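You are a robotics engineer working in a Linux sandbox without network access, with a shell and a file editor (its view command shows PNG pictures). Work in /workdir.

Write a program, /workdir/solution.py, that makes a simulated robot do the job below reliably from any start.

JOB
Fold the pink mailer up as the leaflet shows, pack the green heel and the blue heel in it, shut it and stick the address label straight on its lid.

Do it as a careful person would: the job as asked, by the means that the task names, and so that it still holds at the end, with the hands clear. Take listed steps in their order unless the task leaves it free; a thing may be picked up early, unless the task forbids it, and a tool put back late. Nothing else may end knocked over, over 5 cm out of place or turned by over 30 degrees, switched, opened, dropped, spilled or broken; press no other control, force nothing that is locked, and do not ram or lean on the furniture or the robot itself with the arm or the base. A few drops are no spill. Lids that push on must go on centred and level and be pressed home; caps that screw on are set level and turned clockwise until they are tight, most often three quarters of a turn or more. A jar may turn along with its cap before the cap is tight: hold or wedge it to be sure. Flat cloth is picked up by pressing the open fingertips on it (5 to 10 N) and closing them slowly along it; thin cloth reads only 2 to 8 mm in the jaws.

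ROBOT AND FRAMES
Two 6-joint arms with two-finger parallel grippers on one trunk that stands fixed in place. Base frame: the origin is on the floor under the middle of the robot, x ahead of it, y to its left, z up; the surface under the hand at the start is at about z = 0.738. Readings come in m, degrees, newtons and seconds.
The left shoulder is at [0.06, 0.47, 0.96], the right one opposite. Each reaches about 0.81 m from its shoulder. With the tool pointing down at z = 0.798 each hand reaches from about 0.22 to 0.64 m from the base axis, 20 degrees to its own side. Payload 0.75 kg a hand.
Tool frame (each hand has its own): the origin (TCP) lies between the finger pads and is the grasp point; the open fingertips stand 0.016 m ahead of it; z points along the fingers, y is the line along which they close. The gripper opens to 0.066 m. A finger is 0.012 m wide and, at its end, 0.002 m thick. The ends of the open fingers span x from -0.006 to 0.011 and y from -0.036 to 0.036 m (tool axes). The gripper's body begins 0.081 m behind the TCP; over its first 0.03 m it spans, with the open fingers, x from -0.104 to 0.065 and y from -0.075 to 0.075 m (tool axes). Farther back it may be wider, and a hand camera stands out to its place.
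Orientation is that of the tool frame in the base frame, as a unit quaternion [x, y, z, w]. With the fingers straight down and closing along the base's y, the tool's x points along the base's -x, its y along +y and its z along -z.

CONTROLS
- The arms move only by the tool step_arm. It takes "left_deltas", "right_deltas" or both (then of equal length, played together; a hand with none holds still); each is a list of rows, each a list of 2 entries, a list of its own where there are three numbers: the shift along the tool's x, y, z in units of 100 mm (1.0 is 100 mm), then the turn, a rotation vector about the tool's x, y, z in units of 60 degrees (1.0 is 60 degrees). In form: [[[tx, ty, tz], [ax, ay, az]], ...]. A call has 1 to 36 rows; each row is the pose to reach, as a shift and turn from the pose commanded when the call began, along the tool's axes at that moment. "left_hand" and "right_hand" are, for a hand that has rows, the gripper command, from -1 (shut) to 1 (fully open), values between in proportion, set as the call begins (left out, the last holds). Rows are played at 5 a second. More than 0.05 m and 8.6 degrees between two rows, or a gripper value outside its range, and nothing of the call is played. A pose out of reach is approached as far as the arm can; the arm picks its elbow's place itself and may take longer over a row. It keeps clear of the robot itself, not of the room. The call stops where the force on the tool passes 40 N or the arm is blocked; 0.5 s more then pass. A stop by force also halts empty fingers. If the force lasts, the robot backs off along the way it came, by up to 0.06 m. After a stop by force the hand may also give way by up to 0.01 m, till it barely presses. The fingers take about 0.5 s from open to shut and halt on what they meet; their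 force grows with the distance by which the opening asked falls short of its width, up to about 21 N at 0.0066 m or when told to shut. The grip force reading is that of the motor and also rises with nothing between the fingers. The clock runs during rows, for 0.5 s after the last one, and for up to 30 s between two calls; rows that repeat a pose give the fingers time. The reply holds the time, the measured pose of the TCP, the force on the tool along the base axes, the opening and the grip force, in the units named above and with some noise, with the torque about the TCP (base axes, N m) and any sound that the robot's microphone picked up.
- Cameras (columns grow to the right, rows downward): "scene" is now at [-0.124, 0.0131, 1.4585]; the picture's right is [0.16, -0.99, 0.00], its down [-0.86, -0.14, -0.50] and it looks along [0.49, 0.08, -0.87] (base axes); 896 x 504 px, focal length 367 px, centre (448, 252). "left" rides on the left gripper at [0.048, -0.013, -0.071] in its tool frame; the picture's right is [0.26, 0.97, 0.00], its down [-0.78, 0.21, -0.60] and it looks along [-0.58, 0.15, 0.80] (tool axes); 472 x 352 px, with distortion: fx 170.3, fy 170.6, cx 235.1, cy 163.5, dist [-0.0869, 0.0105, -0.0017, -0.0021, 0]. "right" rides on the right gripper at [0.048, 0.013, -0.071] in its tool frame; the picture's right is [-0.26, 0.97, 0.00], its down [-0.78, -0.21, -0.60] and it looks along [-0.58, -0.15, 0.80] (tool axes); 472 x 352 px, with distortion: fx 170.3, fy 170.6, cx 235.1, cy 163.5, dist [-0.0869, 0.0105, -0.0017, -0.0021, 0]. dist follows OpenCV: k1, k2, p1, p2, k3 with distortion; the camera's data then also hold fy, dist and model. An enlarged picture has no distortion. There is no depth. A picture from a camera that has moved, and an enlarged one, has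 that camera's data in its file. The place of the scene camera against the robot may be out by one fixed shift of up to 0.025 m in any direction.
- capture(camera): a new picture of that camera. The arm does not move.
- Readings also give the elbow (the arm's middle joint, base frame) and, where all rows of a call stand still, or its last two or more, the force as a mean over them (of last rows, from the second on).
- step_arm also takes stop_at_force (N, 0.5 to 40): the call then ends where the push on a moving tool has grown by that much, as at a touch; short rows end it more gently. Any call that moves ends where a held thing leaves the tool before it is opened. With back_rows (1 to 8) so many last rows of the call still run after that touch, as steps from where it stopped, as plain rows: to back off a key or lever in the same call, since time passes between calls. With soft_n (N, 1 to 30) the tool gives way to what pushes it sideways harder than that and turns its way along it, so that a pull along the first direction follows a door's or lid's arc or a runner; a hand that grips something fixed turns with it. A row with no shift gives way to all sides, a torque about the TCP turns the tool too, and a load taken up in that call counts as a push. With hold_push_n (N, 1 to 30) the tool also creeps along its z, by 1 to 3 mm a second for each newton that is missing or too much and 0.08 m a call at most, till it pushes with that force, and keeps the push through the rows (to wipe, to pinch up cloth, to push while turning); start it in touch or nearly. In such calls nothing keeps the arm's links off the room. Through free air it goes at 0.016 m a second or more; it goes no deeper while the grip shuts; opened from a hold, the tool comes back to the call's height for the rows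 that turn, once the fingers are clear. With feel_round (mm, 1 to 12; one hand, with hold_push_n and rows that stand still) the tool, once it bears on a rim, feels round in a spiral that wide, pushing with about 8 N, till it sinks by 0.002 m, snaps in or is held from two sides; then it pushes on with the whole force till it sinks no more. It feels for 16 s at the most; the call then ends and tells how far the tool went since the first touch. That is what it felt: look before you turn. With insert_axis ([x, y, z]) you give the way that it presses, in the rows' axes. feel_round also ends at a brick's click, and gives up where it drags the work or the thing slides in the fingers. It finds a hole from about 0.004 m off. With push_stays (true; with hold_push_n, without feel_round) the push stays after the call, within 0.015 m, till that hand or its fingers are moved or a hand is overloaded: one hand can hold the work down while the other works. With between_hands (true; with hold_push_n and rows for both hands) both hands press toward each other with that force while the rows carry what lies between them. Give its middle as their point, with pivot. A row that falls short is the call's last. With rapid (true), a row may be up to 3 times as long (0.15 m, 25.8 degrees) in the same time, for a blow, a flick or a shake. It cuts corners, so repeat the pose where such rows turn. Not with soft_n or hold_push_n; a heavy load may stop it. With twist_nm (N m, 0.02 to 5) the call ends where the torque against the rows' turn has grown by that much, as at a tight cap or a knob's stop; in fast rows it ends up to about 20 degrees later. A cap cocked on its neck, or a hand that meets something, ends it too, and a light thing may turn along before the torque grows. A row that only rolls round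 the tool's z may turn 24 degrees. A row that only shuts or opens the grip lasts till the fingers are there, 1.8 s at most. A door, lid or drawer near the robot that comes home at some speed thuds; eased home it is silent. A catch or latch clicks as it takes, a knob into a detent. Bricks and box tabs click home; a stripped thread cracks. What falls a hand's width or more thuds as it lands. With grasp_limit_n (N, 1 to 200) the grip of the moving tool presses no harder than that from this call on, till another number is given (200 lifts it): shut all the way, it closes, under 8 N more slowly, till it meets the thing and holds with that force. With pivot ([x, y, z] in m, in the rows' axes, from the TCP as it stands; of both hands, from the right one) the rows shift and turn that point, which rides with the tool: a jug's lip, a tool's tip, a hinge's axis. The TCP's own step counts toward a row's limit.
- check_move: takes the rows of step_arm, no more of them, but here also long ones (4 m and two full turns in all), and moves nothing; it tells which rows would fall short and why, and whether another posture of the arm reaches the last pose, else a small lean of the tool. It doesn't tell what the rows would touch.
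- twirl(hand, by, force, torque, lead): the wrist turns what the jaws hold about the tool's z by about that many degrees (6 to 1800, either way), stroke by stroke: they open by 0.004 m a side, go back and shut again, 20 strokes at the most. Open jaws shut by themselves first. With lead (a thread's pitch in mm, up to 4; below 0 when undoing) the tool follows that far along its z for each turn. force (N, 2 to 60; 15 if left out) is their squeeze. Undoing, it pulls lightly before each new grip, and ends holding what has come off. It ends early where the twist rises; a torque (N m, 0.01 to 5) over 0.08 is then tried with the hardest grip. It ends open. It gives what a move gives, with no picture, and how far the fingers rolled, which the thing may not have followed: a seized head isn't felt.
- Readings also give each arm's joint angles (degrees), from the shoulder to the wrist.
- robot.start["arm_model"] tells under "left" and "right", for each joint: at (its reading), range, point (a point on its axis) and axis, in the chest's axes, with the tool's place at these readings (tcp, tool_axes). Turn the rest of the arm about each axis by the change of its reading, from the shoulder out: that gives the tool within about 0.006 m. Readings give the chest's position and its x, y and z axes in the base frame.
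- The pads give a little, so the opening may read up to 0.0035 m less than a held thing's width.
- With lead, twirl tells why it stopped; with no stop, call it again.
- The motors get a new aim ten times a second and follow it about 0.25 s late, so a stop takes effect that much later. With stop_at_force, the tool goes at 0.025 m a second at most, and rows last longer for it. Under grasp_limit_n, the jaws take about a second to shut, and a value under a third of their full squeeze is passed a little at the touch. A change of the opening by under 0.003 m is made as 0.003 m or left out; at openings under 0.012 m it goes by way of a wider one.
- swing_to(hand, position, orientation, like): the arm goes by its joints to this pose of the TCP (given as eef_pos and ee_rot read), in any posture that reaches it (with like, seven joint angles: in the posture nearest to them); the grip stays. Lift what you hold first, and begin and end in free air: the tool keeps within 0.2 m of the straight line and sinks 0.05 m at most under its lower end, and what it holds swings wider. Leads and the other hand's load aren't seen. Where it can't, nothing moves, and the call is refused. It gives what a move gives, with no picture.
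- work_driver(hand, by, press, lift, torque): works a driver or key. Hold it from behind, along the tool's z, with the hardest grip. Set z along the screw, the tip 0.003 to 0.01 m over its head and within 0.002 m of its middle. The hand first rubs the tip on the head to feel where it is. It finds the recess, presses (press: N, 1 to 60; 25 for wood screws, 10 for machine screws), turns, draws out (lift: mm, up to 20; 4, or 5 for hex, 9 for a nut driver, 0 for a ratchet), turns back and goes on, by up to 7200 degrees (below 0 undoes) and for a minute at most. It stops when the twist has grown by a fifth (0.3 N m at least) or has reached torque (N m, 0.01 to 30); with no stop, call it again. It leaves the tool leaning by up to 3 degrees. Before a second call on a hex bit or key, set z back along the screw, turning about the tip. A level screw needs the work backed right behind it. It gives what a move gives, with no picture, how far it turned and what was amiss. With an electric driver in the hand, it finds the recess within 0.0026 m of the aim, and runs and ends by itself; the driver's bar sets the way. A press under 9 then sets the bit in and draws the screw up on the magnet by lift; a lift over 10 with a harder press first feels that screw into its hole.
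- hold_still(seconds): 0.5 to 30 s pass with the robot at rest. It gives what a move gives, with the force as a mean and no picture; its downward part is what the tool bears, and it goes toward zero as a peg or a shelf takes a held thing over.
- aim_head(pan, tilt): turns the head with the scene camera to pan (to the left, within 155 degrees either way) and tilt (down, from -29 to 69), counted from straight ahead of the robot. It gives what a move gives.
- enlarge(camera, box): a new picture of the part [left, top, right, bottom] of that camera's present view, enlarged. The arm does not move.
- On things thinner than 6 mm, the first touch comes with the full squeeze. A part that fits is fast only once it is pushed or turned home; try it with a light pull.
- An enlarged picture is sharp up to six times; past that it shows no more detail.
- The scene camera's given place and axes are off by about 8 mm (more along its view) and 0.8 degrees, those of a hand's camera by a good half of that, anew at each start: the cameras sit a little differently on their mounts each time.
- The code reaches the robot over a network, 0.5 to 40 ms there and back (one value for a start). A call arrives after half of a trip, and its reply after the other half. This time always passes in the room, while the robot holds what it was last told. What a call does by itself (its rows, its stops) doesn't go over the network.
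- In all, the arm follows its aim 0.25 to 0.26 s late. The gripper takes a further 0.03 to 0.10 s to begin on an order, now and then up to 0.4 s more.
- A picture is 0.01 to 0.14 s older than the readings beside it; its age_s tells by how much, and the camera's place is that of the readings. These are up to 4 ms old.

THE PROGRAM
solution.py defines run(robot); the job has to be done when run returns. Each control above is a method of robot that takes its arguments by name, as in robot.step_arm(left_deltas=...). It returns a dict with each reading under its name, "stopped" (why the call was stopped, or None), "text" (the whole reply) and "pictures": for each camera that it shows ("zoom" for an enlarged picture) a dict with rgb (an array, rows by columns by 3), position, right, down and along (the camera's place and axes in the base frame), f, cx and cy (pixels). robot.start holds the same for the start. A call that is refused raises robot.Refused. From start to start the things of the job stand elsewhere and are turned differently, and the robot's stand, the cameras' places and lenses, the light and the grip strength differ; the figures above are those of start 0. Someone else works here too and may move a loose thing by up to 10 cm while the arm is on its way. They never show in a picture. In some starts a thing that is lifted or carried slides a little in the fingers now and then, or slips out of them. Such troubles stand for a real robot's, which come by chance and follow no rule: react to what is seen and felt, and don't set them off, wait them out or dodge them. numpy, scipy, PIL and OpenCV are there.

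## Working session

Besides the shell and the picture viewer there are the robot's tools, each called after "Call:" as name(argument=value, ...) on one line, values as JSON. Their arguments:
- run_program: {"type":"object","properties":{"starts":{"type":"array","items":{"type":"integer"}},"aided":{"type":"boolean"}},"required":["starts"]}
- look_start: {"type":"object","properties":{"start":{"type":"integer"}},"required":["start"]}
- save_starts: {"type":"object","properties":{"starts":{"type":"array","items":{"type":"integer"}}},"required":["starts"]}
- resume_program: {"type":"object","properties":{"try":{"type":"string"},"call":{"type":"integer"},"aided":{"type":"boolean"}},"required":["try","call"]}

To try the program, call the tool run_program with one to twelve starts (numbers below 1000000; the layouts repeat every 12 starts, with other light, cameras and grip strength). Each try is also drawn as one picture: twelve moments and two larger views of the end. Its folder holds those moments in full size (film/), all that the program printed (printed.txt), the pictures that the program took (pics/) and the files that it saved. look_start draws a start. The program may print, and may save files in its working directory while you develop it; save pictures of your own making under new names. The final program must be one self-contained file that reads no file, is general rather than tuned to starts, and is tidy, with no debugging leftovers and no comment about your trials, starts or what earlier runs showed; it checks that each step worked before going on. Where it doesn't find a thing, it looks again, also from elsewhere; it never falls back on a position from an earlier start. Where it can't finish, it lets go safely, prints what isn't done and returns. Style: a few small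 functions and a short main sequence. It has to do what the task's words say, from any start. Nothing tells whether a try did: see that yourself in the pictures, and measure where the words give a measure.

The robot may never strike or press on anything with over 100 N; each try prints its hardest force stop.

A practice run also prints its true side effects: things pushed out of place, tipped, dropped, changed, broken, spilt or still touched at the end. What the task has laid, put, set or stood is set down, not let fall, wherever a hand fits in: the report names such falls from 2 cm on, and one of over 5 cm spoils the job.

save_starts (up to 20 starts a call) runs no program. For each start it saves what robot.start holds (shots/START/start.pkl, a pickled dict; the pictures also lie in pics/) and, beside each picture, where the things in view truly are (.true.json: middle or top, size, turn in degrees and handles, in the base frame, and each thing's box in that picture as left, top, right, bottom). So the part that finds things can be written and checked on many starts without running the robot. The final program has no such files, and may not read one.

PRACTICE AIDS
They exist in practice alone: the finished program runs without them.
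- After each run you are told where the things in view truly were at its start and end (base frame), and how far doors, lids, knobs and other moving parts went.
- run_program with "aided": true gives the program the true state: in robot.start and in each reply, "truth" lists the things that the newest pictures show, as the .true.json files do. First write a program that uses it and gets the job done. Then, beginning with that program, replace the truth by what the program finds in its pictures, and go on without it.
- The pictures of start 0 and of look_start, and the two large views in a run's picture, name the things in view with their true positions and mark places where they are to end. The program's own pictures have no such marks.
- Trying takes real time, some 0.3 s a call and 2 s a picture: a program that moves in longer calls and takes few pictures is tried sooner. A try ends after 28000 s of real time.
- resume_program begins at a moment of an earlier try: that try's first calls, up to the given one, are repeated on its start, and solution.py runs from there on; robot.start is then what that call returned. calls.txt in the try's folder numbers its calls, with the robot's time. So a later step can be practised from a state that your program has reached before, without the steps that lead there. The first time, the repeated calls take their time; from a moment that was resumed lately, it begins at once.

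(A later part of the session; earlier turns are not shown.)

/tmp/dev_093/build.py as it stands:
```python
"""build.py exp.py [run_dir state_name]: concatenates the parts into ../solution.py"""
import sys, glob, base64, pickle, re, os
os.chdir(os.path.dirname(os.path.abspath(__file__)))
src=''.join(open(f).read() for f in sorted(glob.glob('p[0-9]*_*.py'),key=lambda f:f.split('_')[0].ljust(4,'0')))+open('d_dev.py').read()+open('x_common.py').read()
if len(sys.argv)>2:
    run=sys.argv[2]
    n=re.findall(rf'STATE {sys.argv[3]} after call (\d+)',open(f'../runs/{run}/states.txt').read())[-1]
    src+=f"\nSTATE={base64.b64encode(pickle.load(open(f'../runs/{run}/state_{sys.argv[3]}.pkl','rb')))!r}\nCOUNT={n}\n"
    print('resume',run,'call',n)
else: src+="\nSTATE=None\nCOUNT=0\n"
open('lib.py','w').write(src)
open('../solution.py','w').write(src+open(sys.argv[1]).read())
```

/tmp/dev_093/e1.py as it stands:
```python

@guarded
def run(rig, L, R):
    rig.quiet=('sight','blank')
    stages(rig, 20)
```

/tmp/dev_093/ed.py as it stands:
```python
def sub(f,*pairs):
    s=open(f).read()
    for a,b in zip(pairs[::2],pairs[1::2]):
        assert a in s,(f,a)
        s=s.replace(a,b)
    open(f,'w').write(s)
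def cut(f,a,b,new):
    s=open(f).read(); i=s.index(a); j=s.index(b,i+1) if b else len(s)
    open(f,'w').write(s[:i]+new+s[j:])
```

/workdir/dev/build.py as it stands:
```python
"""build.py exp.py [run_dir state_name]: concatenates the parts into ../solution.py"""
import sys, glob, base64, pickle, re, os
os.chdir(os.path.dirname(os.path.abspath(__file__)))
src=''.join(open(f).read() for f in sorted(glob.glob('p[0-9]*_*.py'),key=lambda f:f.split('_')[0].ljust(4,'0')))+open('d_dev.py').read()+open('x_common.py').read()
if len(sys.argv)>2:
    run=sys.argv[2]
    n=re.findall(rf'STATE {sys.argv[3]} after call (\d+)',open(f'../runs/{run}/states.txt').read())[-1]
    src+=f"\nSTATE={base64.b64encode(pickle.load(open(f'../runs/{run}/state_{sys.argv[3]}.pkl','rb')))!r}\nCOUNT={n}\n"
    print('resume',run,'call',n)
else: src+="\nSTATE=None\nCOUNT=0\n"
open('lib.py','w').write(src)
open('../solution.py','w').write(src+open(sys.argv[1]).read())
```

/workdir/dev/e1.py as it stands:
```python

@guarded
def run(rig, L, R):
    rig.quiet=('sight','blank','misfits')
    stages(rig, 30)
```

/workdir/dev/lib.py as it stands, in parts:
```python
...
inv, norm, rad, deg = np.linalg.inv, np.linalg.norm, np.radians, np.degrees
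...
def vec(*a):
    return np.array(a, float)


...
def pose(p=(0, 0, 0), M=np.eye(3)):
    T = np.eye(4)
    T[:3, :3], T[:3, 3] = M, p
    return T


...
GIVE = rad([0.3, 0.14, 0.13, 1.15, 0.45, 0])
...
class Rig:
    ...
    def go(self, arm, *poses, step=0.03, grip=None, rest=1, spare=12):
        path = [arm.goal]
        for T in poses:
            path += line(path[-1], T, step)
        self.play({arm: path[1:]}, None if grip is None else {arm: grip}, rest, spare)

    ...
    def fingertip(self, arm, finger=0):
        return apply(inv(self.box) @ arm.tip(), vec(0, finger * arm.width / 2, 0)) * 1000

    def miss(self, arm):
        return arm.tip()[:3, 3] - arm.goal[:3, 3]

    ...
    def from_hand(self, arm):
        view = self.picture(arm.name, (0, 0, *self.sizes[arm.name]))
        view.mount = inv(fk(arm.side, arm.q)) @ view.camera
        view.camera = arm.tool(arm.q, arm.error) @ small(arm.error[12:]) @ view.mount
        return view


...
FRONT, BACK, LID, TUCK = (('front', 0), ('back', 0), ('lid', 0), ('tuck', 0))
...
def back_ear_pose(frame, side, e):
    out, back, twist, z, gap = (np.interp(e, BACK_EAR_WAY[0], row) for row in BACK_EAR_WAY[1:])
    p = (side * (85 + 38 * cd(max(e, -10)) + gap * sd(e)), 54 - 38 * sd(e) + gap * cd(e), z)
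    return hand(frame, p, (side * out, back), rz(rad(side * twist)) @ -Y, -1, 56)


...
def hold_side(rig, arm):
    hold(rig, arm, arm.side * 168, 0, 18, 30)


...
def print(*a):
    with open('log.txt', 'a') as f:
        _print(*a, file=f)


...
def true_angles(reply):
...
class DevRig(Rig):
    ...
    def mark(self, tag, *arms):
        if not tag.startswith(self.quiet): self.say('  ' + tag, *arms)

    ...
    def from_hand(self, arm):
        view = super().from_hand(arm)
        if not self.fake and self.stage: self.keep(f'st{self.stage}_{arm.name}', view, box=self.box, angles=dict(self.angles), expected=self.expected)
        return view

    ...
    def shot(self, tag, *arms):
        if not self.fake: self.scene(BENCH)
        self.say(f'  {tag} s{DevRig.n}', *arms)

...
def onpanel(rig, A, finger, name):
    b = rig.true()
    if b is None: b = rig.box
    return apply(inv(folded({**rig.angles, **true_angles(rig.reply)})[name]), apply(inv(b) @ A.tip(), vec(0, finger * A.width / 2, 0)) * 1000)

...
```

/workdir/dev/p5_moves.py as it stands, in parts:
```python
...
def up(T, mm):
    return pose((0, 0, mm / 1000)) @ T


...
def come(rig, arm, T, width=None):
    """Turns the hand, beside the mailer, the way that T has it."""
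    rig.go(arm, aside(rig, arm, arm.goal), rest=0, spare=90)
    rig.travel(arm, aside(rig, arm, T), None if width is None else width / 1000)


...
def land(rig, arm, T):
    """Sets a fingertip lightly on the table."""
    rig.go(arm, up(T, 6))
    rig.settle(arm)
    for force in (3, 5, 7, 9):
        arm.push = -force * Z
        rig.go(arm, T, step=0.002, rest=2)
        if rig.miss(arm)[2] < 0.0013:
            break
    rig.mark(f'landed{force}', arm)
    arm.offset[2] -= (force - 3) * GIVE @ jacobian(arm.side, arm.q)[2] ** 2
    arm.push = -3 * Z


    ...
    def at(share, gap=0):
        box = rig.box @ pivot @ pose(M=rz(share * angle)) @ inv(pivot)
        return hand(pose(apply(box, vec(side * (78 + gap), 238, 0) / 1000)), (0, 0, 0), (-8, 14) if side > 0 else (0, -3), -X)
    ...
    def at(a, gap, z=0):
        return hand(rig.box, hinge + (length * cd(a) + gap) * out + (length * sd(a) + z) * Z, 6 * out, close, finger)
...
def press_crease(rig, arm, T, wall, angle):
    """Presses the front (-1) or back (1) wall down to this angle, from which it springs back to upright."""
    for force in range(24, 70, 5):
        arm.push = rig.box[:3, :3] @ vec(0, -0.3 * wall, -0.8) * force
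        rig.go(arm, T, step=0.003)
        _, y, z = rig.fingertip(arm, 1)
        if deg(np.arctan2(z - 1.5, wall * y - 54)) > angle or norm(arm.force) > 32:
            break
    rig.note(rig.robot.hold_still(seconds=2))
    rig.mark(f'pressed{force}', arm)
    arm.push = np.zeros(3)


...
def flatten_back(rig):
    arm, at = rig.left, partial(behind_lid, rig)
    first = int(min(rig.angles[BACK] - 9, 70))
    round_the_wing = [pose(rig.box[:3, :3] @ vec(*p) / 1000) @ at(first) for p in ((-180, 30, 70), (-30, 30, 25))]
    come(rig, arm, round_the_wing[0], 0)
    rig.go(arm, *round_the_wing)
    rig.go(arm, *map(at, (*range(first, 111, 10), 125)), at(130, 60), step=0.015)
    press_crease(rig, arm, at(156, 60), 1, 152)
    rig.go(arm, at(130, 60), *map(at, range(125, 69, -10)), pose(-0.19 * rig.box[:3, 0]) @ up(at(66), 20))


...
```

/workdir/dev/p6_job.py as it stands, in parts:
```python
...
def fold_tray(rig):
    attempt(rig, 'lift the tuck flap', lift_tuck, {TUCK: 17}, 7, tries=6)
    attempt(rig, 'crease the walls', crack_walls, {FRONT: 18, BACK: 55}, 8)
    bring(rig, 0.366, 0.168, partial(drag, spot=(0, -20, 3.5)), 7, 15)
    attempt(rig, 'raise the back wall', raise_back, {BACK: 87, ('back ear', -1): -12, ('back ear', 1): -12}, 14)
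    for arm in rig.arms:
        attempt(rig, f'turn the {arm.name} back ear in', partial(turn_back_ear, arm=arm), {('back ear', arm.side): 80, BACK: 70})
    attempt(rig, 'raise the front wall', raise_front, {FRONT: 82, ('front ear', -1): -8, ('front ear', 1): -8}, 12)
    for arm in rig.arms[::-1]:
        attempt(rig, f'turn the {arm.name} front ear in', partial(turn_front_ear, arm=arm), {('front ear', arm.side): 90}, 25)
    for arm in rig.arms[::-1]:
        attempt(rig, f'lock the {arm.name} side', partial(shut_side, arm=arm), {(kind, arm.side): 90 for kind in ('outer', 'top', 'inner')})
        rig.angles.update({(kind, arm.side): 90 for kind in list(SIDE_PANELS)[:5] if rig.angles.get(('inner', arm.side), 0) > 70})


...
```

```bash
cd /workdir/dev; sed -n 240,505p p5_moves.py
```

```text
def flatten_front(rig):
    arm, hinge = rig.left, vec(45, -54, 0)

    def at(a, y=0, z=0):
        return hand(rig.box, behind(hinge, -Y, 60, a) + (0, y, z), (-12, np.interp(a + y, (0, 30), (0, -11))), -Y, 1)
    come(rig, arm, at(10, -11, 90), OPEN)
    rig.go(arm, at(10, -11, 90), at(10, -11, 30))
    rig.settle(arm, 0.0015)
    rig.go(arm, at(10, -11, 2), *map(at, range(15, 131, 10)), step=0.008)
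    rig.mark('front up', arm)
    press_crease(rig, arm, at(148), -1, 145.5)
    rig.go(arm, *map(at, range(130, 69, -20)), at(70, 0, 40))


# Along a back ear's swing: its angle, the hand's lean outward and backward, its twist, the fingertip's height and gap.
BACK_EAR_WAY = np.transpose([(-30, 38, 2, 21, 23, 3), (-10, 38, 5, 18, 19, 3), (10, 38, 5, 14, 17, 4), (30, 38, 3, 8, 16, 5), (60, 38, -8, -6, 19, 7),
                             (90, 38, -16, -10, 23, 7), (120, 36, -24, -12, 28, 7), (150, 33, -28, -12, 32, 6), (175, 33, -29, -12, 33, 4)])


def back_ear_pose(frame, side, e):
    out, back, twist, z, gap = (np.interp(e, BACK_EAR_WAY[0], row) for row in BACK_EAR_WAY[1:])
    p = (side * (85 + 38 * cd(max(e, -10)) + gap * sd(e)), 54 - 38 * sd(e) + gap * cd(e), z)
    return hand(frame, p, (side * out, back), rz(rad(side * twist)) @ -Y, -1, 56)


def fold_back_ear(rig, arm):
    """Swings an ear right round, so that it springs back to square."""
    def at(e):
        return back_ear_pose(rig.box, arm.side, e)
    outside = pose(rig.box[:3, 0] * arm.side * 0.025) @ up(at(-30), 45)
    come(rig, arm, outside, 56)
    rig.go(arm, outside, at(-30))
    for angles in ((-10, 5, 20, 35), (50, 65, 80, 95), (110, 125, 140), (155, 175)):
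        rig.go(arm, *map(at, angles), step=0.006)
        rig.mark(f'ear{angles[-1]}', arm)
    rig.go(arm, *map(at, range(160, 69, -15)), pose(rig.box[:3, 0] * arm.side * 0.06) @ up(at(70), 90))


def fold_front_ear(rig, arm):
    """Pushes an ear round with the front finger, then squeezes it against the front wall with the rear one."""
    def at(x, y, z, finger=0, width=0, lean=28, twist=-10):
        return hand(rig.box, (arm.side * x, y, z), (arm.side * lean, -3), rz(rad(arm.side * twist)) @ -Y, finger, width)
    come(rig, arm, at(118, -84, 85, 1, 44), 44)
    rig.go(arm, at(118, -84, 85, 1, 44), at(118, -84, 16, 1, 44))
    rig.go(arm, *[at(x, y, 17, 1, 44) for x, y in ((124, -54), (117, -32), (104, -22), (91, -32))], step=0.006)
    rig.mark('ear a', arm)
    rig.grip(arm, 0, 2)
    rig.go(arm, at(93, -32, 24, twist=12), step=0.008)
    rig.grip(arm, 0.046, 2)
    rig.mark('opened', arm)
    rig.go(arm, at(91, -22, 28, -1, 46, 22, 10), at(55, -22, 33, -1, 46, 16, 0), step=0.008)
    rig.mark('ear b', arm)
    rig.go(arm, at(52, -52, 33, lean=16, twist=0), grip=0, step=0.004, rest=3)
    rig.mark('ear c', arm)


def let_go(rig, arm):
    rig.go(arm, pose(rig.box[:3, 1] * 0.01) @ arm.goal, grip=0.06)
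    rig.go(arm, up(arm.goal, 60), step=0.015)


def carry_tray(rig, arm, *places):
    """Moves the pinched tray through places."""
    arm.push = np.zeros(3)
    rig.go(arm, *[B @ inv(rig.box) @ arm.goal for B in places], step=0.012)
    rig.box = places[-1]


def set_down(rig, arm, place):
    carry_tray(rig, arm, up(place, 8))
    arm.push = -14 * Z
    rig.go(arm, up(arm.goal, -8), step=0.003, rest=2)
    rig.box = place


def start_side(rig, arm, place):
    """Lifts the tray, slips a finger under its side flap and bends that up."""
    out, hinge, holder = arm.side * X, vec(arm.side * 88.3, -15, 0), rig.other(arm)

    def at(p):
        return hand(place, p, 20 * out, rz(rad(-15 * arm.side)) @ X, arm.side)
    carry_tray(rig, holder, up(rig.box, 15), up(place, 35) @ pose(M=ry(rad(-6 * arm.side))))
    rig.mark('lifted', holder)
    rig.travel(arm, at(hinge + 140 * out + 130 * Z), grip=OPEN / 1000)
    rig.go(arm, at(hinge + 140 * out + 25 * Z), at(hinge + 118 * out + 25 * Z), step=0.015)
    rig.mark('under', arm)
    set_down(rig, holder, place)
    rig.mark('down', *rig.arms)
    rig.go(arm, *[at(behind(hinge, out, 126, a)) for a in range(20, 101, 10)], step=0.012)
    rig.mark('side up', *rig.arms)
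    rig.go(arm, *[at(behind(hinge, out, 126, a) + z * Z) for a, z in ((70, 0), (50, 0), (50, 50))])


def fold_side(rig, arm):
    out, hinge = arm.side * X, vec(arm.side * 88.3, -15, 0)

    def raising(a, z=0):
        return hand(rig.box, behind(hinge, out, 126, a) + z * Z, 26 * out, rz(rad(-25 * arm.side * cd(a))) @ X)

    def rolling(x, z, lean, width=48):
        return hand(rig.box, (arm.side * x, -15, z), lean * out, X, -arm.side, width)
    come(rig, arm, raising(22, 90), 0)
    rig.go(arm, raising(22, 90), raising(22, 28), *[raising(a, -5) for a in range(50, 91, 10)], step=0.012)
    rig.mark('side up', arm)
    rig.go(arm, rolling(94, 104, 24), rolling(91, 87, 24), grip=0.048, step=0.012)
    arm.push = -4 * Z
    for way in ([(77, 85, 26), (67, 77, 26)], [(62, 65, 24), (62, 53, 20)], [(59, 41, 16), (56, 28, 12)], [(60, 13, -5)]):
        rig.go(arm, *[rolling(*p) for p in way], step=0.006)
        rig.mark('roll', arm)
    arm.push = np.zeros(3)
    rig.go(arm, rolling(80, 15, -5, 10), grip=0, rest=4)
    rig.mark('squeezed', arm)
    x = arm.side * rig.fingertip(arm)[0] - 5
    clicks = rig.clicks
    arm.push = -8 * Z
    for _ in range(5):
        rig.go(arm, rolling(x, 14, -11, 10), grip=0, rest=3)
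        rig.mark('rocked', arm)
        if rig.clicks > clicks:
            break
        rig.grip(arm, 0, force=5)
        rig.go(arm, rolling(x, 14, 5, 10))
        rig.grip(arm, 0)
    arm.push = np.zeros(3)
    rig.go(arm, rolling(x, 14, 0, 10))


def seat_side(rig, arm):
    x = rig.fingertip(arm)[0]

    def at(inward, y, z, twist):
        return hand(rig.box, (x - arm.side * inward, y, z), (0, 0), rz(rad(-arm.side * twist)) @ X)
    rig.go(arm, at(0, -15, 74, 0), grip=0.03, step=0.015)
    for inward in (3, 5, 7):
        rig.go(arm, at(inward, -30, 71, 40), grip=0, rest=2)
        rig.settle(arm)
        arm.push = -24 * Z
        rig.go(arm, at(inward, -30, 64, 40), step=0.003, rest=3)
        rig.mark('seat', arm)
        on_inner_edge = arm.side * (x - rig.fingertip(arm)[0]) > 1.5
        lift_off(rig, arm, 14)
        if on_inner_edge:
            break


def on_panel(rig, name, angles):
    """The frame in which a panel keeps the coordinates it has in the flat blank."""
    T = folded(angles)[name]
    return rig.box @ pose(T[:3, 3] / 1000, T[:3, :3])


def wing_pose(rig, side, lid, wing, back=0, lean=15):
    frame = on_panel(rig, ('wing', side), {('back', 0): 88, ('lid', 0): lid, ('wing', side): wing})
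    ahead = np.interp(lid, (10, 54), (20, 13))
    M = ry(rad(0.02 * side * wing)) @ axes(vec(-side * sd(ahead), -cd(ahead), sd(lean) * sd(wing)), side * Z)
    return frame @ pose((vec(side * 109, 183, 1.5) - back * M[:, 2] * (1, 1, 0)) / 1000, M)


def tuck_wings(rig):
    def at(arm, lid, wing, back=0):
        leaning, bent = rig.angles.get(LID, 0), rig.angles.get(('wing', arm.side), 0)
        return wing_pose(rig, arm.side, max(lid, leaning), max(wing, min(bent, 52)), back)

    def both(*stages, grip=None, rest=1):
        rig.play({arm: [at(arm, *stage) for stage in stages] for arm in rig.arms}, grip and dict.fromkeys(rig.arms, grip), rest)
    for arm in rig.arms:
        come(rig, arm, at(arm, 0, 0, 50), 40)
        rig.go(arm, at(arm, 0, 0, 50))
    both(*[(0, 0, back) for back in (35, 20, 10, 0)])
    both((0, 0), grip=1e-9, rest=3)
    rig.mark('wings', *rig.arms)
    both(*[(0, wing) for wing in range(5, 51, 5)], rest=0)
    for arm in rig.arms:
        arm.push = -4 * arm.side * rig.box[:3, 0]
    both(*[(0, wing) for wing in range(53, 99, 5)])
    rig.mark('bent', *rig.arms)
    for arm in rig.arms:
        arm.push[2] = -5
    both(*[(lid, 98) for lid in (*range(3, 19, 3), *range(22, 55, 4))])
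    rig.mark('lid', *rig.arms)
    left, right = rig.arms

    def leave(arm, lean):
        arm.push = np.zeros(3)
        rig.play({arm: [wing_pose(rig, arm.side, 50, 88, back, lean) for back in (0, 0, 0, 10, 25, 40, 55)]}, {arm: 0.022})
        rig.mark('out', *rig.arms)
        rig.go(arm, pose(arm.side * 0.03 * rig.box[:3, 0]) @ up(arm.goal, 30), step=0.015)
        rig.mark('left', *rig.arms)

    def on_lid(z):
        return hand(rig.box, (10, -20, z), (25, 0), Y)
    left.push = -4 * Z
    right.push = np.zeros(3)
    rig.play({left: [wing_pose(rig, -1, 50, 88, 0, lean) for lean in (10, 5, 0)], right: [wing_pose(rig, 1, 50, 88)]})
    rig.mark('straight', *rig.arms)
    leave(right, 15)
    come(rig, right, on_lid(190), 0)
    rig.go(right, on_lid(190), on_lid(155))
    rig.go(right, on_lid(121), step=0.008)
    rig.shot('on lid', *rig.arms)
    leave(left, 0)
    right.push = -6 * Z
    rig.go(right, on_lid(86), step=0.006)
    rig.mark('pressed', right)
    right.push = np.zeros(3)
    rig.go(right, on_lid(150), step=0.012)
    rig.go(right, on_lid(200))
    rig.go(right, aside(rig, right, right.goal))


def bend_tuck(rig, lid, tuck):
    """Pushes the tuck flap's edge toward the lid's hinge with the side of the shut fingers."""
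    arm = rig.right

    def at(lid, tuck, gap=0):
        p = apply(folded({('back', 0): 90, ('lid', 0): lid, ('tuck', 0): tuck})['tuck', 0], vec(6, 274, 0))
        return hand(rig.box, p, (25, np.interp(tuck, (30, 110), (12, -10))), Y) @ pose(vec(0, -8.5 - 0.9 * gap, 15 - 0.4 * gap) / 1000)
    come(rig, arm, at(lid, tuck, 35), 0)
    rig.go(arm, at(lid, tuck, 35), at(lid, tuck, 10))
    arm.push = rig.box[:3, :3] @ vec(0, 4, -2)
    rig.go(arm, at(lid, tuck), at(lid, tuck + 20), at(48, 60), at(48, 80), at(47, 100), at(45, 124), step=0.007)
    rig.mark('tuck', *rig.arms)
    arm.push = np.zeros(3)
    rig.go(arm, at(47, 100), at(47, 70), at(47, 60, 25), step=0.01)
    rig.go(arm, up(arm.goal, 50))


def tuck_in(rig):
    """Rolls the tuck flap under with the front finger while the rear one brings the lid down."""
    arm = rig.right

    def at(y, z, lean):
        return hand(rig.box, (6, y + rig.fingertip(rig.left)[1] - 58.3, z), (25, lean), Y, -1, 50)
    rig.go(arm, at(-62, 165, 0), grip=0.05)
    arm.push = rig.box[:3, :3] @ vec(0, 3, -2)
    rig.go(arm, at(-63, 126, -4), at(-54, 106, -8), at(-35, 99, -12), step=0.008)
    rig.mark('rolled', *rig.arms)
    rig.go(arm, at(-35, 99, -12))
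    rig.settle(arm, 0.003)
    rig.mark('settled', *rig.arms)
    arm.push[2] = -5
    rig.go(arm, at(-37, 82, -12), at(-46, 70, -12), step=0.005)
    rig.mark('close', *rig.arms)
    arm.push[:2] = 0
    rig.go(arm, at(-58, 67, -5), step=0.004)
    rig.mark('deep', *rig.arms)
    arm.push, arm.offset = np.zeros(3), np.zeros(3)
    rig.go(arm, at(-62, 80, -5), at(-62, 100, -5), at(-58, 135, 0), step=0.012)


def shut_lid(rig):
    left, right = rig.arms
    sight_lid(rig)
    stop = [hand(rig.box, (0, y, z), (-35, 24), -Y) for y, z in ((79, 125), (79, 45), (59, 45))]
    come(rig, left, stop[0], 0)
    rig.go(left, *stop)
    bend_tuck(rig, rig.angles[LID], rig.angles[TUCK])
    tuck_in(rig)
    rig.mark('free', right)
    rig.go(right, hand(rig.box, (6, -30, 125), (25, 0), Y), grip=0)
    rig.go(right, up(right.goal, -45), step=0.008)
    right.push = -16 * Z
    rig.go(right, up(right.goal, -15), step=0.004, rest=3)
    rig.mark('shut', right)
    lift_off(rig, right)
    rig.go(left, *stop[::-1], aside(rig, left, stop[0]))
```

```bash
cd /workdir/dev
python3 - <<'E'
from ed import *
cut('p5_moves.py','    for force in range(24, 70, 5):',"    rig.mark(f'pressed",'''    force, short = 19, 9
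    while short > 0 and force < 70 and norm(arm.force) < 34:
        force += min(5, 1 + short)
        arm.push = rig.box[:3, :3] @ vec(0, -0.3 * wall, -0.8) * force
        rig.go(arm, T, step=0.003)
        _, y, z = rig.fingertip(arm, 1)
        short = angle - deg(np.arctan2(z - 1.5, wall * y - 54))
''')
sub('p5_moves.py',"pressed{force}'","pressed{force:.0f} {angle - short:.1f}'",
 "at(156, 60), 1, 152)","at(155, 60), 1, 152.3)",
 "at(148), -1, 145.5)","at(149), -1, 146.7)",
 """    outside = pose(rig.box[:3, 0] * arm.side * 0.025) @ up(at(-30), 45)
    come(rig, arm, outside, 56)
    rig.go(arm, outside, at(-30))
""","""    first = at(min(-30, rig.angles.get(('back ear', arm.side), 0) - 13))
    outside = pose(rig.box[:3, 0] * arm.side * 0.025) @ up(first, 45)
    come(rig, arm, outside, 56)
    rig.go(arm, outside, first)
""")
sub('p6_job.py',"{BACK: 87, ('back ear', -1): -12, ('back ear', 1): -12}, 14)","{BACK: 89, ('back ear', -1): -18, ('back ear', 1): -18},\n            done=lambda: rig.angles[BACK] > 75)",
"{FRONT: 82, ('front ear', -1): -8, ('front ear', 1): -8}, 12)","{FRONT: 82, ('front ear', -1): -8, ('front ear', 1): -8},\n            done=lambda: rig.angles[FRONT] > 70)")
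E
sed -n '/^def press_crease/,/^def behind_lid/p' p5_moves.py; cat ed.py; cat e4.py; python3 build.py e1.py 104_start55 7
```

```text
def press_crease(rig, arm, T, wall, angle):
    """Presses the front (-1) or back (1) wall down to this angle, from which it springs back to upright."""
    force, short = 19, 9
    while short > 0 and force < 70 and norm(arm.force) < 34:
        force += min(5, 1 + short)
        arm.push = rig.box[:3, :3] @ vec(0, -0.3 * wall, -0.8) * force
        rig.go(arm, T, step=0.003)
        _, y, z = rig.fingertip(arm, 1)
        short = angle - deg(np.arctan2(z - 1.5, wall * y - 54))
    rig.mark(f'pressed{force:.0f} {angle - short:.1f}', arm)
    arm.push = np.zeros(3)


def behind_lid(rig, a, length=None):
def sub(f,*pairs):
    s=open(f).read()
    for a,b in zip(pairs[::2],pairs[1::2]):
        assert a in s,(f,a)
        s=s.replace(a,b)
    open(f,'w').write(s)
def cut(f,a,b,new):
    s=open(f).read(); i=s.index(a); j=s.index(b,i+1) if b else len(s)
    open(f,'w').write(s[:i]+new+s[j:])

@guarded
def run(rig, L, R):
    stages(rig, rig.stage)
resume 104_start55 call 243
```

```bash
cd /workdir; sed -n 14,34p runs/104_start54/log.txt | cut -c1-220; echo; grep -n "ro-\|tilt\| t[0-9]" runs/104_start50/log.txt | cut -c1-220 | head -20
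```

```text
 look s18 0s cover 0.95 moved -0.0 0.0 0.0 err 0.0 0.5 -0.0 
   ~ box moved -13.6 -9.6 0.7 call 102 l(-24,55,4)
  leg | l (-24,55,4) m(-3,-3,0) F(8,2,2) w65.8 g0.2 |  | off -12.8 -9.9 0.8
   ~ box moved -17.4 -8.0 0.0 call 107 l(-45,46,4)
  leg | l (-45,46,4) m(-3,-1,0) F(9,4,10) w65.8 g0.1 |  | off -30.7 -18.6 0.8
   ~ box moved -18.7 -10.2 0.3 call 109 l(-65,35,3)
  leg | l (-65,35,3) m(-3,0,0) F(10,5,12) w65.5 g0.0 |  | off -49.6 -29.3 1.1
   ~ box moved -19.2 -10.4 0.7 call 110 l(-86,24,4)
  leg | l (-86,24,4) m(-3,0,0) F(11,4,12) w65.5 g0.0 |  | off -68.6 -40.1 1.8
 look s19 0s cover 0.99 moved 14.0 6.0 1.8 err -0.4 0.5 0.0 
  landed7 | l (-84,238,1) m(1,0,1) F(0,0,19) w0.0 g26.0 |  | off 0.4 -0.5 -0.0
   ! stopped in row 4 (left hand): the force on the tool passed its limit at 48 N (the readings are from after the stop); the commanded pose is now the mea
Trouble: stopped in row 4 (left hand): the force on the tool passed its limit at 48 N (the readings are from after the stop); the commanded pose is now the measured one
 look s20 0s cover 0.99 moved 0.0 0.0 -0.0 err -0.4 0.5 0.0 
  landed9 | l (-86,237,1) m(-1,-1,1) F(-4,-1,20) w0.0 g0.0 |  | off 0.4 -0.5 -0.0
   ~ box moved 9.8 -1.0 -7.1 call 137 l(-37,247,2)
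  swivel | l (-37,247,2) m(-3,1,2) F(-14,-2,12) w0.0 g0.1 |  | off 10.2 -1.6 -7.1
   ~ box moved 11.2 -1.3 -7.8 call 138 l(8,249,1)
  swivel | l (8,249,1) m(-1,1,1) F(-15,-2,11) w0.0 g0.1 |  | off 21.2 -4.2 -15.0
   ~ box moved 9.9 -1.2 -7.7 call 139 l(52,246,1)
  swivel | l (52,246,1) m(-1,3,1) F(-14,-2,12) w0.0 g0.0 |  | off 30.4 -8.0 -22.7

37:  carry | l (51,120,179) m(1,-3,-4) F(-6,-8,-5) w1.9 g32.8 | B65 L3 T28 ro-24 rt24 | off 1.9 2.4 -1.1 t1
40:  carry | l (50,136,179) m(0,1,1) F(-6,-9,-3) w1.9 g33.1 | B70 L3 T15 ro-10 rt12 | off 5.7 43.2 0.4 t4
43:  carry | l (50,59,232) m(0,-2,-3) F(-7,-8,-6) w1.9 g32.6 | F36 B42 T26 rt12 | off -0.2 -15.1 0.7 t36
46:  carry | l (52,122,182) m(2,-1,3) F(-6,-8,-1) w1.9 g33.0 | F25 B78 L3 T19 rt12 | off 3.5 58.7 0.6 t6
67:  failed s23 | l (-200,61,207) m(-1,-1,1) F(1,5,0) w0.0 g25.7 | r (204,4,147) m(3,2,-3) F(-5,3,-2) w65.8 g0.0 | T3 lbe-34 rbe-34 ro-6 rt5 | off 2.6 0.4 -0.4 t1
```

```bash
cd /workdir; sed -n 20,60p runs/104_start50/log.txt | cut -c1-200; grep -h "landed" runs/104*/log.txt runs/095*/log.txt | cut -c1-80 | awk '{print $1,$4,$5,$6}' | tr '\n' ';'
```

```text
   ~ box moved 11.6 0.4 -0.4 call 113 l(19,66,3)
  leg | l (19,66,3) m(6,-2,0) F(-6,-2,3) w66.0 g0.6 |  | off 12.7 0.5 -0.4
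 look s15 0s cover 1.00 moved -2.5 2.0 -0.3 err -0.8 -0.1 0.4 
== 3 place the mailer ok, call 117, t 196
  landed5 | l (19,248,4) m(3,2,1) F(-8,-9,3) w66.0 g0.5 |  | off -0.8 1.7 0.0
  edge | l (20,244,7) m(4,1,3) F(7,26,-2) w65.5 g7.6 | r (26,129,6) m(0,3,-1) F(4,-12,28) w66.0 g0.2 | T3 | off -1.1 2.3 -0.1
  arc6 | l (20,244,14) m(4,2,5) F(7,23,-3) w63.9 g8.0 | T10 | off -1.1 2.3 -0.1
  arc12 | l (19,243,19) m(3,1,5) F(6,22,-2) w63.4 g8.3 | T16 | off -1.1 1.8 0.1
  arc18 | l (19,242,27) m(3,2,7) F(7,20,1) w58.3 g7.1 | T25 | off -1.1 1.8 0.1
  arc24 | l (19,241,35) m(3,3,10) F(3,16,3) w51.7 g6.5 | T35 | off -1.1 1.8 0.1
  arc30 | l (19,239,40) m(3,4,10) F(7,21,5) w46.1 g5.5 | T42 | off -1.1 1.8 0.1
  arc36 | l (19,238,45) m(3,5,10) F(0,14,6) w37.7 g5.2 | T51 | off -1.1 1.8 0.1
 look s16 0s cover 1.00 moved -2.5 2.5 -0.0 err -1.2 0.0 0.2 T20
== 4 lift the tuck flap ok, call 149, t 254
  pinch | l (52,219,28) m(2,-7,-3) F(4,0,2) w1.9 g32.6 | B4 L7 T67 | off 0.3 1.4 -0.4
   ~ box moved 5.1 -1.0 0.3 call 168 l(48,-47,160)
   ~ box moved -3.5 2.0 -1.0 call 169 l(51,120,179)
  carry | l (51,120,179) m(1,-3,-4) F(-6,-8,-5) w1.9 g32.8 | B65 L3 T28 ro-24 rt24 | off 1.9 2.4 -1.1 t1
   ~ box moved 1.7 27.6 1.0 call 170 r(202,36,145)
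   ~ box moved -41.7 118.3 2.4 call 171 l(50,136,179)
  carry | l (50,136,179) m(0,1,1) F(-6,-9,-3) w1.9 g33.1 | B70 L3 T15 ro-10 rt12 | off 5.7 43.2 0.4 t4
 look s17 0s cover 0.98 moved 2.0 46.5 1.5 err -3.7 3.3 1.1 B72 T23/15 ro0/-10 rt0/12
   ~ box moved -2.2 -13.1 1.3 call 183 l(50,59,232)
  carry | l (50,59,232) m(0,-2,-3) F(-7,-8,-6) w1.9 g32.6 | F36 B42 T26 rt12 | off -0.2 -15.1 0.7 t36
   ~ box moved 0.9 45.6 0.0 call 184 r(58,-77,52)
   ~ box moved 3.7 28.1 -0.1 call 185 l(52,122,182)
  carry | l (52,122,182) m(2,-1,3) F(-6,-8,-1) w1.9 g33.0 | F25 B78 L3 T19 rt12 | off 3.5 58.7 0.6 t6
 look s18 0s cover 1.00 moved 1.5 64.0 0.0 err -1.9 5.5 -0.9 F24 B64 rt0/12
AGAIN x 2 crease the walls
== 5 crease the walls ok, call 190, t 334
   ~ box moved 3.7 -24.3 -1.6 call 199 l(2,-49,3)
  leg | l (2,-49,3) m(2,-4,0) F(5,8,3) w66.0 g0.0 | F25 B57 rt12 | off 5.8 -29.6 -0.8
   ~ box moved -0.6 -16.7 -0.6 call 204 l(0,-70,3)
  leg | l (0,-70,3) m(-1,0,0) F(3,10,14) w66.0 g0.1 | F25 B56 rt12 | off 4.9 -49.3 -1.4
   ~ box moved 1.8 -24.2 -0.4 call 205 l(1,-96,3)
  leg | l (1,-96,3) m(0,-1,0) F(2,11,14) w66.0 g0.0 | F25 B55 rt12 | off 6.2 -73.5 -1.8
   ~ box moved 2.3 -24.0 -0.9 call 206 l(2,-121,3)
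  leg | l (2,-121,3) m(0,-1,0) F(2,10,15) w66.0 g0.0 | F25 B55 rt11 | off 7.7 -97.6 -2.7
 look s19 0s cover 0.99 moved 4.5 4.0 -2.5 err -1.1 2.1 0.3 rt0/11
== 6 place the mailer ok, call 208, t 361
  pressed59 | l (-1,4,19) m(-1,-5,-4) F(2,14,11) w0.0 g25.7 | F25 B161 lbe-71 rbe-71 | off 4.3 -5.9 -0.0
landed3 (-83,239,1) m(2,1,1) F(-3,-2,4);landed9 (17,249,3) m(1,2,0) F(6,6,11);landed9 (-87,237,2) m(-2,-1,2) F(-3,-2,9);landed9 (19,249,5) m(3,3,2) F(-8,-11,7);landed5 (19,248,4) m(3,2,1) F(-8,-9,3);landed9 (86,238,3) m(1,0,3) F(-3,-4,8);landed3 (17,247,5) m(1,1,1) F(0,1,3);landed3 (-86,237,1) m(-1,-1,1) F(-3,-3,7);landed5 (16,248,4) m(0,2,1) F(-7,-10,3);landed3 (-83,237,1) m(2,-1,1) F(-4,-6,5);landed3 (14,247,4) m(-2,0,1) F(2,2,7);landed7 (-84,238,1) m(1,0,1) F(0,0,19);landed9 (-86,237,1) m(-1,-1,1) F(-4,-1,20);landed3 (15,245,5) m(-1,-1,1) F(-5,-8,7);landed9 (-84,239,1) m(1,1,1) F(-5,-3,9);landed3 (15,244,5) m(-1,-2,1) F(-6,-8,8);landed3 (-85,237,1) m(0,-1,1) F(-3,-2,7);landed3 (14,246,5) m(-2,-1,1) F(0,0,6);landed3 (-86,238,1) m(-1,0,1) F(-1,0,8);landed3 (16,248,5) m(0,2,1) F(1,1,3);landed9 (85,237,2) m(0,-1,2) F(-4,-3,12);landed3 (15,244,4) m(-1,-2,1) F(-5,-5,6);landed9 (85,239,3) m(0,1,3) F(-3,-11,13);landed7 (16,246,5) m(0,-1,1) F(1,1,16);landed3 (-84,239,-1) m(1,1,-1) F(-4,-3,2);landed3 (15,245,2) m(-1,-1,-1) F(1,3,12);landed3 (-87,236,1) m(-2,-2,1) F(-2,-3,8);landed3 (14,245,4) m(-2,-1,1) F(-2,0,13);landed9 (18,246,6) m(2,0,2) F(-8,-11,8);landed9 (84,237,3) m(-1,-1,3) F(-6,-7,20);landed3 (15,246,5) m(-1,0,1) F(-8,-10,9);landed3 (-86,236,1) m(-1,-2,1) F(-2,-1,6);landed3 (17,248,4) m(1,1,1) F(-5,-7,2);landed3 (-85,239,1) m(0,1,1) F(-3,-4,1);landed3 (17,246,4) m(1,0,0) F(-4,-4,4);landed3 (-86,238,1) m(-1,0,1) F(1,1,6);landed3 (15,246,4) m(-1,-1,1) F(2,2,2);landed3 (-83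,238,1) m(2,0,1) F(-4,-5,2);landed3 (14,245,4) m(-2,-1,0) F(-9,-10,6);landed3 (-87,236,1) m(-2,-2,1) F(-3,-5,11);landed7 (17,246,4) m(1,0,1) F(3,5,8);landed3 (-83,239,1) m(2,1,1) F(-2,-3,6);landed3 (15,245,4) m(-1,-1,1) F(-7,-7,7);landed9 (14,245,5) m(-2,-1,1) F(-4,-3,12);landed7 (86,239,1) m(1,1,1) F(-1,-1,2);landed5 (16,247,4) m(0,1,0) F(-6,-8,2);
```

```bash
cd /workdir/dev; python3 - <<'E'
from ed import *
sub('p5_moves.py',"        if rig.miss(arm)[2] < 0.0013:\n","        if rig.miss(arm)[2] < 0.0013 or arm.force[2] > 13:\n",
"arm.offset[2] -= (force - 3) * GIVE","arm.offset[2] -= (force - 3 - 0.5 * max(arm.force[2] - 11, 0)) * GIVE")
E
python3 build.py e1.py 104_start55 7
```

```text
resume 104_start55 call 243
```

Call:
resume_program(try="104_start55", call=243, aided=true)

```text
start 55: the program ran to its end; ended at 582 s after 94 calls; force stops 3, the hardest at 47 N; side effects: none; picture: runs/105_start55/film.png
truly, at the start (base frame, m): pink mailer middle [0.235, 0.12, 0.735], turned -78.0 degrees; green heel middle [0.437, 0.334, 0.743], turned 168.0 degrees; pink mailer inside top [0.239, 0.121, 0.737], turned -78.0 degrees; blue heel middle [0.333, 0.338, 0.743], turned -107.0 degrees; address label middle [0.353, -0.206, 0.809], turned -87.0 degrees; pink mailer right back ear middle [0.34, 0.032, 0.735], turned to 0.0 degrees (shut 90.0, open 0.0); pink mailer right lid wing middle [0.42, 0.059, 0.735], turned to 0.0 degrees (shut 90.0, open 0.0); pink mailer right outer wall middle [0.261, 0.004, 0.735], turned to -0.0 degrees (shut 90.0, open 0.0); pink mailer right wall top middle [0.268, -0.029, 0.735], turned to 0.0 degrees (shut 90.0, open 0.0); pink mailer right inner wall middle [0.275, -0.061, 0.735], turned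 to 0.0 degrees (shut 90.0, open 0.0); pink mailer back wall middle [0.318, 0.138, 0.735], turned to -0.0 degrees (shut 90.0, open 0.0); pink mailer lid middle [0.399, 0.156, 0.735], turned to -0.0 degrees (shut 90.0, open 0.0); label feeder middle [0.401, -0.203, 0.771], turned -87.0 degrees; pink mailer tuck flap middle [0.476, 0.173, 0.735], turned to -0.0 degrees (shut 90.0, open 0.0); pink mailer left back ear middle [0.293, 0.244, 0.735], turned to 0.0 degrees (shut 90.0, open 0.0); pink mailer left lid wing middle [0.378, 0.253, 0.735], turned to 0.0 degrees (shut 90.0, open 0.0)
truly, at the end (base frame, m): pink mailer middle [0.361, 0.284, 0.768], turned -97.0 degrees; green heel middle [0.355, 0.507, 0.743], turned -177.0 degrees; pink mailer inside top [0.365, 0.284, 0.77], turned -97.0 degrees; blue heel middle [0.452, 0.508, 0.743], turned 3.0 degrees; address label middle [0.353, -0.206, 0.809], turned -87.0 degrees; pink mailer left lid wing middle [0.445, 0.395, 0.854], turned to 0.4 degrees (shut 90.0, open 0.0); pink mailer left inner wall middle [0.385, 0.466, 0.749], turned to 2.5 degrees (shut 90.0, open 0.0); pink mailer left wall top middle [0.38, 0.433, 0.747], turned to 2.5 degrees (shut 90.0, open 0.0); pink mailer right back ear middle [0.405, 0.177, 0.817], turned to 3.8 degrees (shut 90.0, open 0.0); pink mailer right inner wall middle [0.338, 0.122, 0.739], turned to 41.5 degrees (shut 90.0, open 0.0); pink mailer left outer wall middle [0.376, 0.4, 0.748], turned to 10.4 degrees (shut 90.0, open 0.0); pink mailer right lid wing middle [0.422, 0.202, 0.896], turned to 0.5 degrees (shut 90.0, open 0.0); pink mailer left back ear middle [0.441, 0.384, 0.769], turned to -22.7 degrees (shut 90.0, open 0.0); pink mailer right front ear middle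 [0.269, 0.192, 0.808], turned to 10.2 degrees (shut 90.0, open 0.0); pink mailer left front ear middle [0.295, 0.402, 0.761], turned to 8.9 degrees (shut 90.0, open 0.0); pink mailer right outer wall middle [0.347, 0.178, 0.765], turned to -59.4 degrees (shut 90.0, open 0.0)
truly, parts that move: pink mailer right back ear turns from 90 (shut) to 0 (open) degrees: 0 at the start, -56.7 to 3.9 on the way, 3.8 at the end; pink mailer right lid wing turns from 90 (shut) to 0 (open) degrees: 0 at the start, 0 to 0.6 on the way, 0.5 at the end; pink mailer right outer wall turns from 90 (shut) to 0 (open) degrees: -0 at the start, -140 to 2.4 on the way, -59.4 at the end; pink mailer right wall top turns from 90 (shut) to 0 (open) degrees: 0 at the start, -0.3 to 19.3 on the way, 7 at the end; pink mailer right inner wall turns from 90 (shut) to 0 (open) degrees: 0 at the start, 0 to 80 on the way, 41.5 at the end; pink mailer back wall turns from 90 (shut) to 0 (open) degrees: -0 at the start, -0 to 157.2 on the way, 86.7 at the end; pink mailer lid turns from 90 (shut) to 0 (open) degrees: -0 at the start, -0.8 to 6.6 on the way, 0.1 at the end; pink mailer tuck flap turns from 90 (shut) to 0 (open) degrees: -0 at the start, -16.7 to 76.2 on the way, 4.3 at the end
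```

```bash
cd /workdir; cut -c1-220 runs/105_start55/log.txt | head -50
```

```text
  pressed45 154.9 | l (0,10,22) m(0,0,-2) F(3,15,18) w0.0 g22.1 | F19 B157 lbe-57 rbe-57 | off -1.4 0.1 0.3
 look s1 1s cover 0.99 moved -2.5 -1.5 0.3 err -0.2 -0.7 -0.1 B90 lbe-28 rbe-26
== 7 raise the back wall ok, call 267, t 470
  ear35 | l (-139,38,33) m(-17,29,18) F(-21,10,16) w57.3 g4.1 | lfe3 lbe-8 lo5 rbe-27 ro-19 rt6 ri8 | off 1.9 -1.1 0.6 t5
   ~ box moved 45.0 0.3 0.3 call 283 l(-82,-5,29)
  ear95 | l (-82,-5,29) m(0,6,10) F(-2,2,3) w55.9 g0.7 | lfe3 lbe-12 lo9 lt5 li4 rbe-27 ro-88 rt19 ri51 | off 46.9 -0.3 1.0 t18
   ~ box moved 15.1 1.8 -1.0 call 284 l(-52,-2,22)
  ear140 | l (-52,-2,22) m(-1,-1,0) F(-6,-6,8) w55.9 g0.7 | lfe2 lbe-19 lo8 lt7 li3 lw2 rbe-27 ro-101 rt18 ri65 | off 61.9 1.7 -0.1 t18
   ~ box moved 18.3 0.3 -0.3 call 285 l(-41,21,23)
  ear175 | l (-41,21,23) m(-2,0,-1) F(-6,-7,7) w55.7 g0.1 | lfe10 lbe-29 lo15 lt2 li2 rbe-41 ro-118 rt18 ri80 | off 80.3 2.0 -0.3 t20
   ~ box moved -62.0 -0.2 -0.0 call 286 l(-162,-7,109)
 look s2 0s cover 0.94 moved 2.0 3.0 -0.0 err -13.9 1.1 0.1 B88 lbe80/-27 ro0/-49 rt0/6 ri0/35
== 8 turn the left back ear in ok, call 289, t 506
  ear35 | r (130,25,20) m(9,16,4) F(0,10,0) w55.2 g0.0 | lbe-27 lo6 lt4 li3 rbe-6 ro-60 rt10 ri37 | off 12.9 -2.7 -1.1 t13
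   ~ box moved -4.1 -2.2 -0.3 call 303 r(85,-3,23)
  ear95 | r (85,-3,23) m(3,9,4) F(10,-1,8) w55.7 g0.0 | B93 lfe10 lbe-27 lo15 lt5 li4 rfe24 rbe4 ro-129 rt16 ri77 | off 8.8 -4.9 -1.3 t23
   ! stopped in row 5 (right hand): the force on the tool passed its limit at 46 N (the readings are from after the stop); the commanded pose is now the me
   ~ box moved -7.3 5.2 1.0 call 304 r(74,7,30)
Trouble: stopped in row 5 (right hand): the force on the tool passed its limit at 46 N (the readings are from after the stop); the commanded pose is now the measured one
   ~ box moved -50.8 -9.4 -6.2 call 305 l(-200,0,158)
 look s3 0s cover 0.93 moved -67.0 -5.5 -5.5 err -20.0 0.9 0.7 B88 T-6/4 lfe0/8 lbe80/-27 lo0/10 rbe-36/4 ri0/41
  ear35 | r (126,21,17) m(4,12,2) F(-2,7,0) w55.7 g0.2 | lfe8 lbe-27 lo12 lt3 li3 rfe8 rbe4 ro-81 rt12 ri52 | off 17.2 -3.4 -1.7 t18
   ~ box moved -4.8 -2.4 -0.5 call 325 r(86,-1,25)
  ear95 | r (86,-1,25) m(4,10,6) F(29,-4,11) w55.4 g0.1 | B104 lbe-31 lo20 lt2 li3 rfe26 rbe4 ro-134 rt15 ri76 | off 12.3 -5.7 -2.1 t26
   ! stopped in row 4 (right hand): the force on the tool passed its limit at 47 N (the readings are from after the stop); the commanded pose is now the me
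   ~ box moved -10.5 2.6 0.4 call 326 r(72,3,36)
Trouble: stopped in row 4 (right hand): the force on the tool passed its limit at 47 N (the readings are from after the stop); the commanded pose is now the measured one
   ~ box moved -51.5 -8.4 -2.0 call 327 l(-202,2,156)
 look s4 0s cover 0.94 moved -72.0 -3.0 -2.5 err -24.1 5.5 0.7 B80 T-6/4 lfe0/9 lbe80/-27 lo0/11 rbe-34/4 ri0/42
   ! stopped in row 2 (left hand): the force on the tool passed its limit at 44 N (the readings are from after the stop); the commanded pose is now the mea
   ~ box moved -1.2 5.3 0.2 call 334 l(-167,5,21)
Trouble: stopped in row 2 (left hand): the force on the tool passed its limit at 44 N (the readings are from after the stop); the commanded pose is now the measured one
 look s5 0s cover 0.94 moved 0.0 8.0 0.5 err -23.0 5.1 0.6 B80 lfe0/9 lbe80/-23 lo0/10 rfe0/10 rbe-32/4 ro0/-59 ri0/42
FAILED could not turn the right back ear in
  failed s6 | l (-203,-5,156) m(-1,0,6) F(0,0,-3) w65.8 g0.1 | r (273,2,162) m(0,0,0) F(0,0,0) w55.9 g0.1 | lfe9 lbe-23 lo10 lt2 li2 rfe10 rbe4 ro-59 ri42 | off 23.0 -5.4 -0.6 t13
```

```bash
cd /workdir/dev; cat > e5.py <<'E'

@guarded
def run(rig, L, R):
    arm=L
    hold_side(rig, R)
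    def at(e): return back_ear_pose(rig.box, arm.side, e)
    first = at(min(-30, rig.angles.get(('back ear', arm.side), 0) - 13))
    outside = pose(rig.box[:3, 0] * arm.side * 0.025) @ up(first, 45)
    come(rig, arm, outside, 56)
    rig.go(arm, outside); rig.mark('out',arm)
    rig.go(arm, first); rig.shot('first',arm)
    for e in (-25,-10,0,10,20):
        rig.go(arm, at(e), step=.006); rig.shot(f'e{e}',arm); print(onpanel(rig,arm,-1,('back ear',-1)), {k:v for k,v in true_angles(rig.reply).items() if k in (BACK,('outer',-1))})
    rig.from_hand(L)
E
python3 build.py e5.py 105_start55 8
```

```text
resume 105_start55 call 267
```

Call:
resume_program(try="105_start55", call=267, aided=true)

```text
start 55: the program ran to its end; ended at 491 s after 22 calls; force stops 0; side effects: sp box left back ear is still touched; sp box right inner is still touched; picture: runs/106_start55/film.png
truly, at the start (base frame, m): pink mailer middle [0.235, 0.12, 0.735], turned -78.0 degrees; green heel middle [0.437, 0.334, 0.743], turned 168.0 degrees; pink mailer inside top [0.239, 0.121, 0.737], turned -78.0 degrees; blue heel middle [0.333, 0.338, 0.743], turned -107.0 degrees; address label middle [0.353, -0.206, 0.809], turned -87.0 degrees; pink mailer right back ear middle [0.34, 0.032, 0.735], turned to 0.0 degrees (shut 90.0, open 0.0); pink mailer right lid wing middle [0.42, 0.059, 0.735], turned to 0.0 degrees (shut 90.0, open 0.0); pink mailer right outer wall middle [0.261, 0.004, 0.735], turned to -0.0 degrees (shut 90.0, open 0.0); pink mailer right wall top middle [0.268, -0.029, 0.735], turned to 0.0 degrees (shut 90.0, open 0.0); pink mailer right inner wall middle [0.275, -0.061, 0.735], turned to 0.0 degrees (shut 90.0, open 0.0);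 pink mailer back wall middle [0.318, 0.138, 0.735], turned to -0.0 degrees (shut 90.0, open 0.0); pink mailer lid middle [0.399, 0.156, 0.735], turned to -0.0 degrees (shut 90.0, open 0.0); label feeder middle [0.401, -0.203, 0.771], turned -87.0 degrees; pink mailer tuck flap middle [0.476, 0.173, 0.735], turned to -0.0 degrees (shut 90.0, open 0.0); pink mailer left back ear middle [0.293, 0.244, 0.735], turned to 0.0 degrees (shut 90.0, open 0.0); pink mailer left lid wing middle [0.378, 0.253, 0.735], turned to 0.0 degrees (shut 90.0, open 0.0)
truly, at the end (base frame, m): pink mailer middle [0.363, 0.171, 0.735], turned -89.0 degrees; green heel middle [0.352, 0.508, 0.743], turned -178.0 degrees; pink mailer inside top [0.367, 0.171, 0.737], turned -89.0 degrees; blue heel middle [0.448, 0.508, 0.743], turned 2.0 degrees; address label middle [0.353, -0.206, 0.809], turned -87.0 degrees; pink mailer right inner wall middle [0.367, -0.015, 0.735], turned to 0.3 degrees (shut 90.0, open 0.0); pink mailer right wall top middle [0.367, 0.018, 0.735], turned to -0.3 degrees (shut 90.0, open 0.0); pink mailer left wall top middle [0.36, 0.324, 0.735], turned to 0.1 degrees (shut 90.0, open 0.0); pink mailer left outer wall middle [0.361, 0.29, 0.735], turned to 0.2 degrees (shut 90.0, open 0.0); pink mailer left back ear middle [0.407, 0.279, 0.765], turned to 19.9 degrees (shut 90.0, open 0.0); pink mailer left inner wall middle [0.359, 0.357, 0.736], turned to 0.0 degrees (shut 90.0, open 0.0); pink mailer right outer wall middle [0.366, 0.052, 0.735], turned to -0.0 degrees (shut 90.0, open 0.0); pink mailer right back ear middle [0.431, 0.066, 0.764], turned to -27.8 degrees (shut 90.0, open 0.0); pink mailer left lid wing middle [0.417, 0.271, 0.849], turned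 to 0.1 degrees (shut 90.0, open 0.0); pink mailer left front ear middle [0.279, 0.278, 0.745], turned to 0.2 degrees (shut 90.0, open 0.0); pink mailer right front ear middle [0.284, 0.06, 0.745], turned to 1.2 degrees (shut 90.0, open 0.0)
truly, parts that move: pink mailer right back ear turns from 90 (shut) to 0 (open) degrees: 0 at the start, -56.7 to 0 on the way, -27.8 at the end; pink mailer right lid wing turns from 90 (shut) to 0 (open) degrees: 0 at the start, 0 to 0.6 on the way, 0.5 at the end; pink mailer right outer wall turns from 90 (shut) to 0 (open) degrees: -0 at the start, -0.6 to 0.2 on the way, -0 at the end; pink mailer right wall top turns from 90 (shut) to 0 (open) degrees: 0 at the start, -0.3 to 0.4 on the way, -0.3 at the end; pink mailer right inner wall turns from 90 (shut) to 0 (open) degrees: 0 at the start, 0 to 0.5 on the way, 0.3 at the end; pink mailer back wall turns from 90 (shut) to 0 (open) degrees: -0 at the start, -0 to 157.2 on the way, 89 at the end; pink mailer lid turns from 90 (shut) to 0 (open) degrees: -0 at the start, -0 to 1.1 on the way, 0.3 at the end; pink mailer tuck flap turns from 90 (shut) to 0 (open) degrees: -0 at the start, -0 to 5.1 on the way, 4.4 at the end
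```

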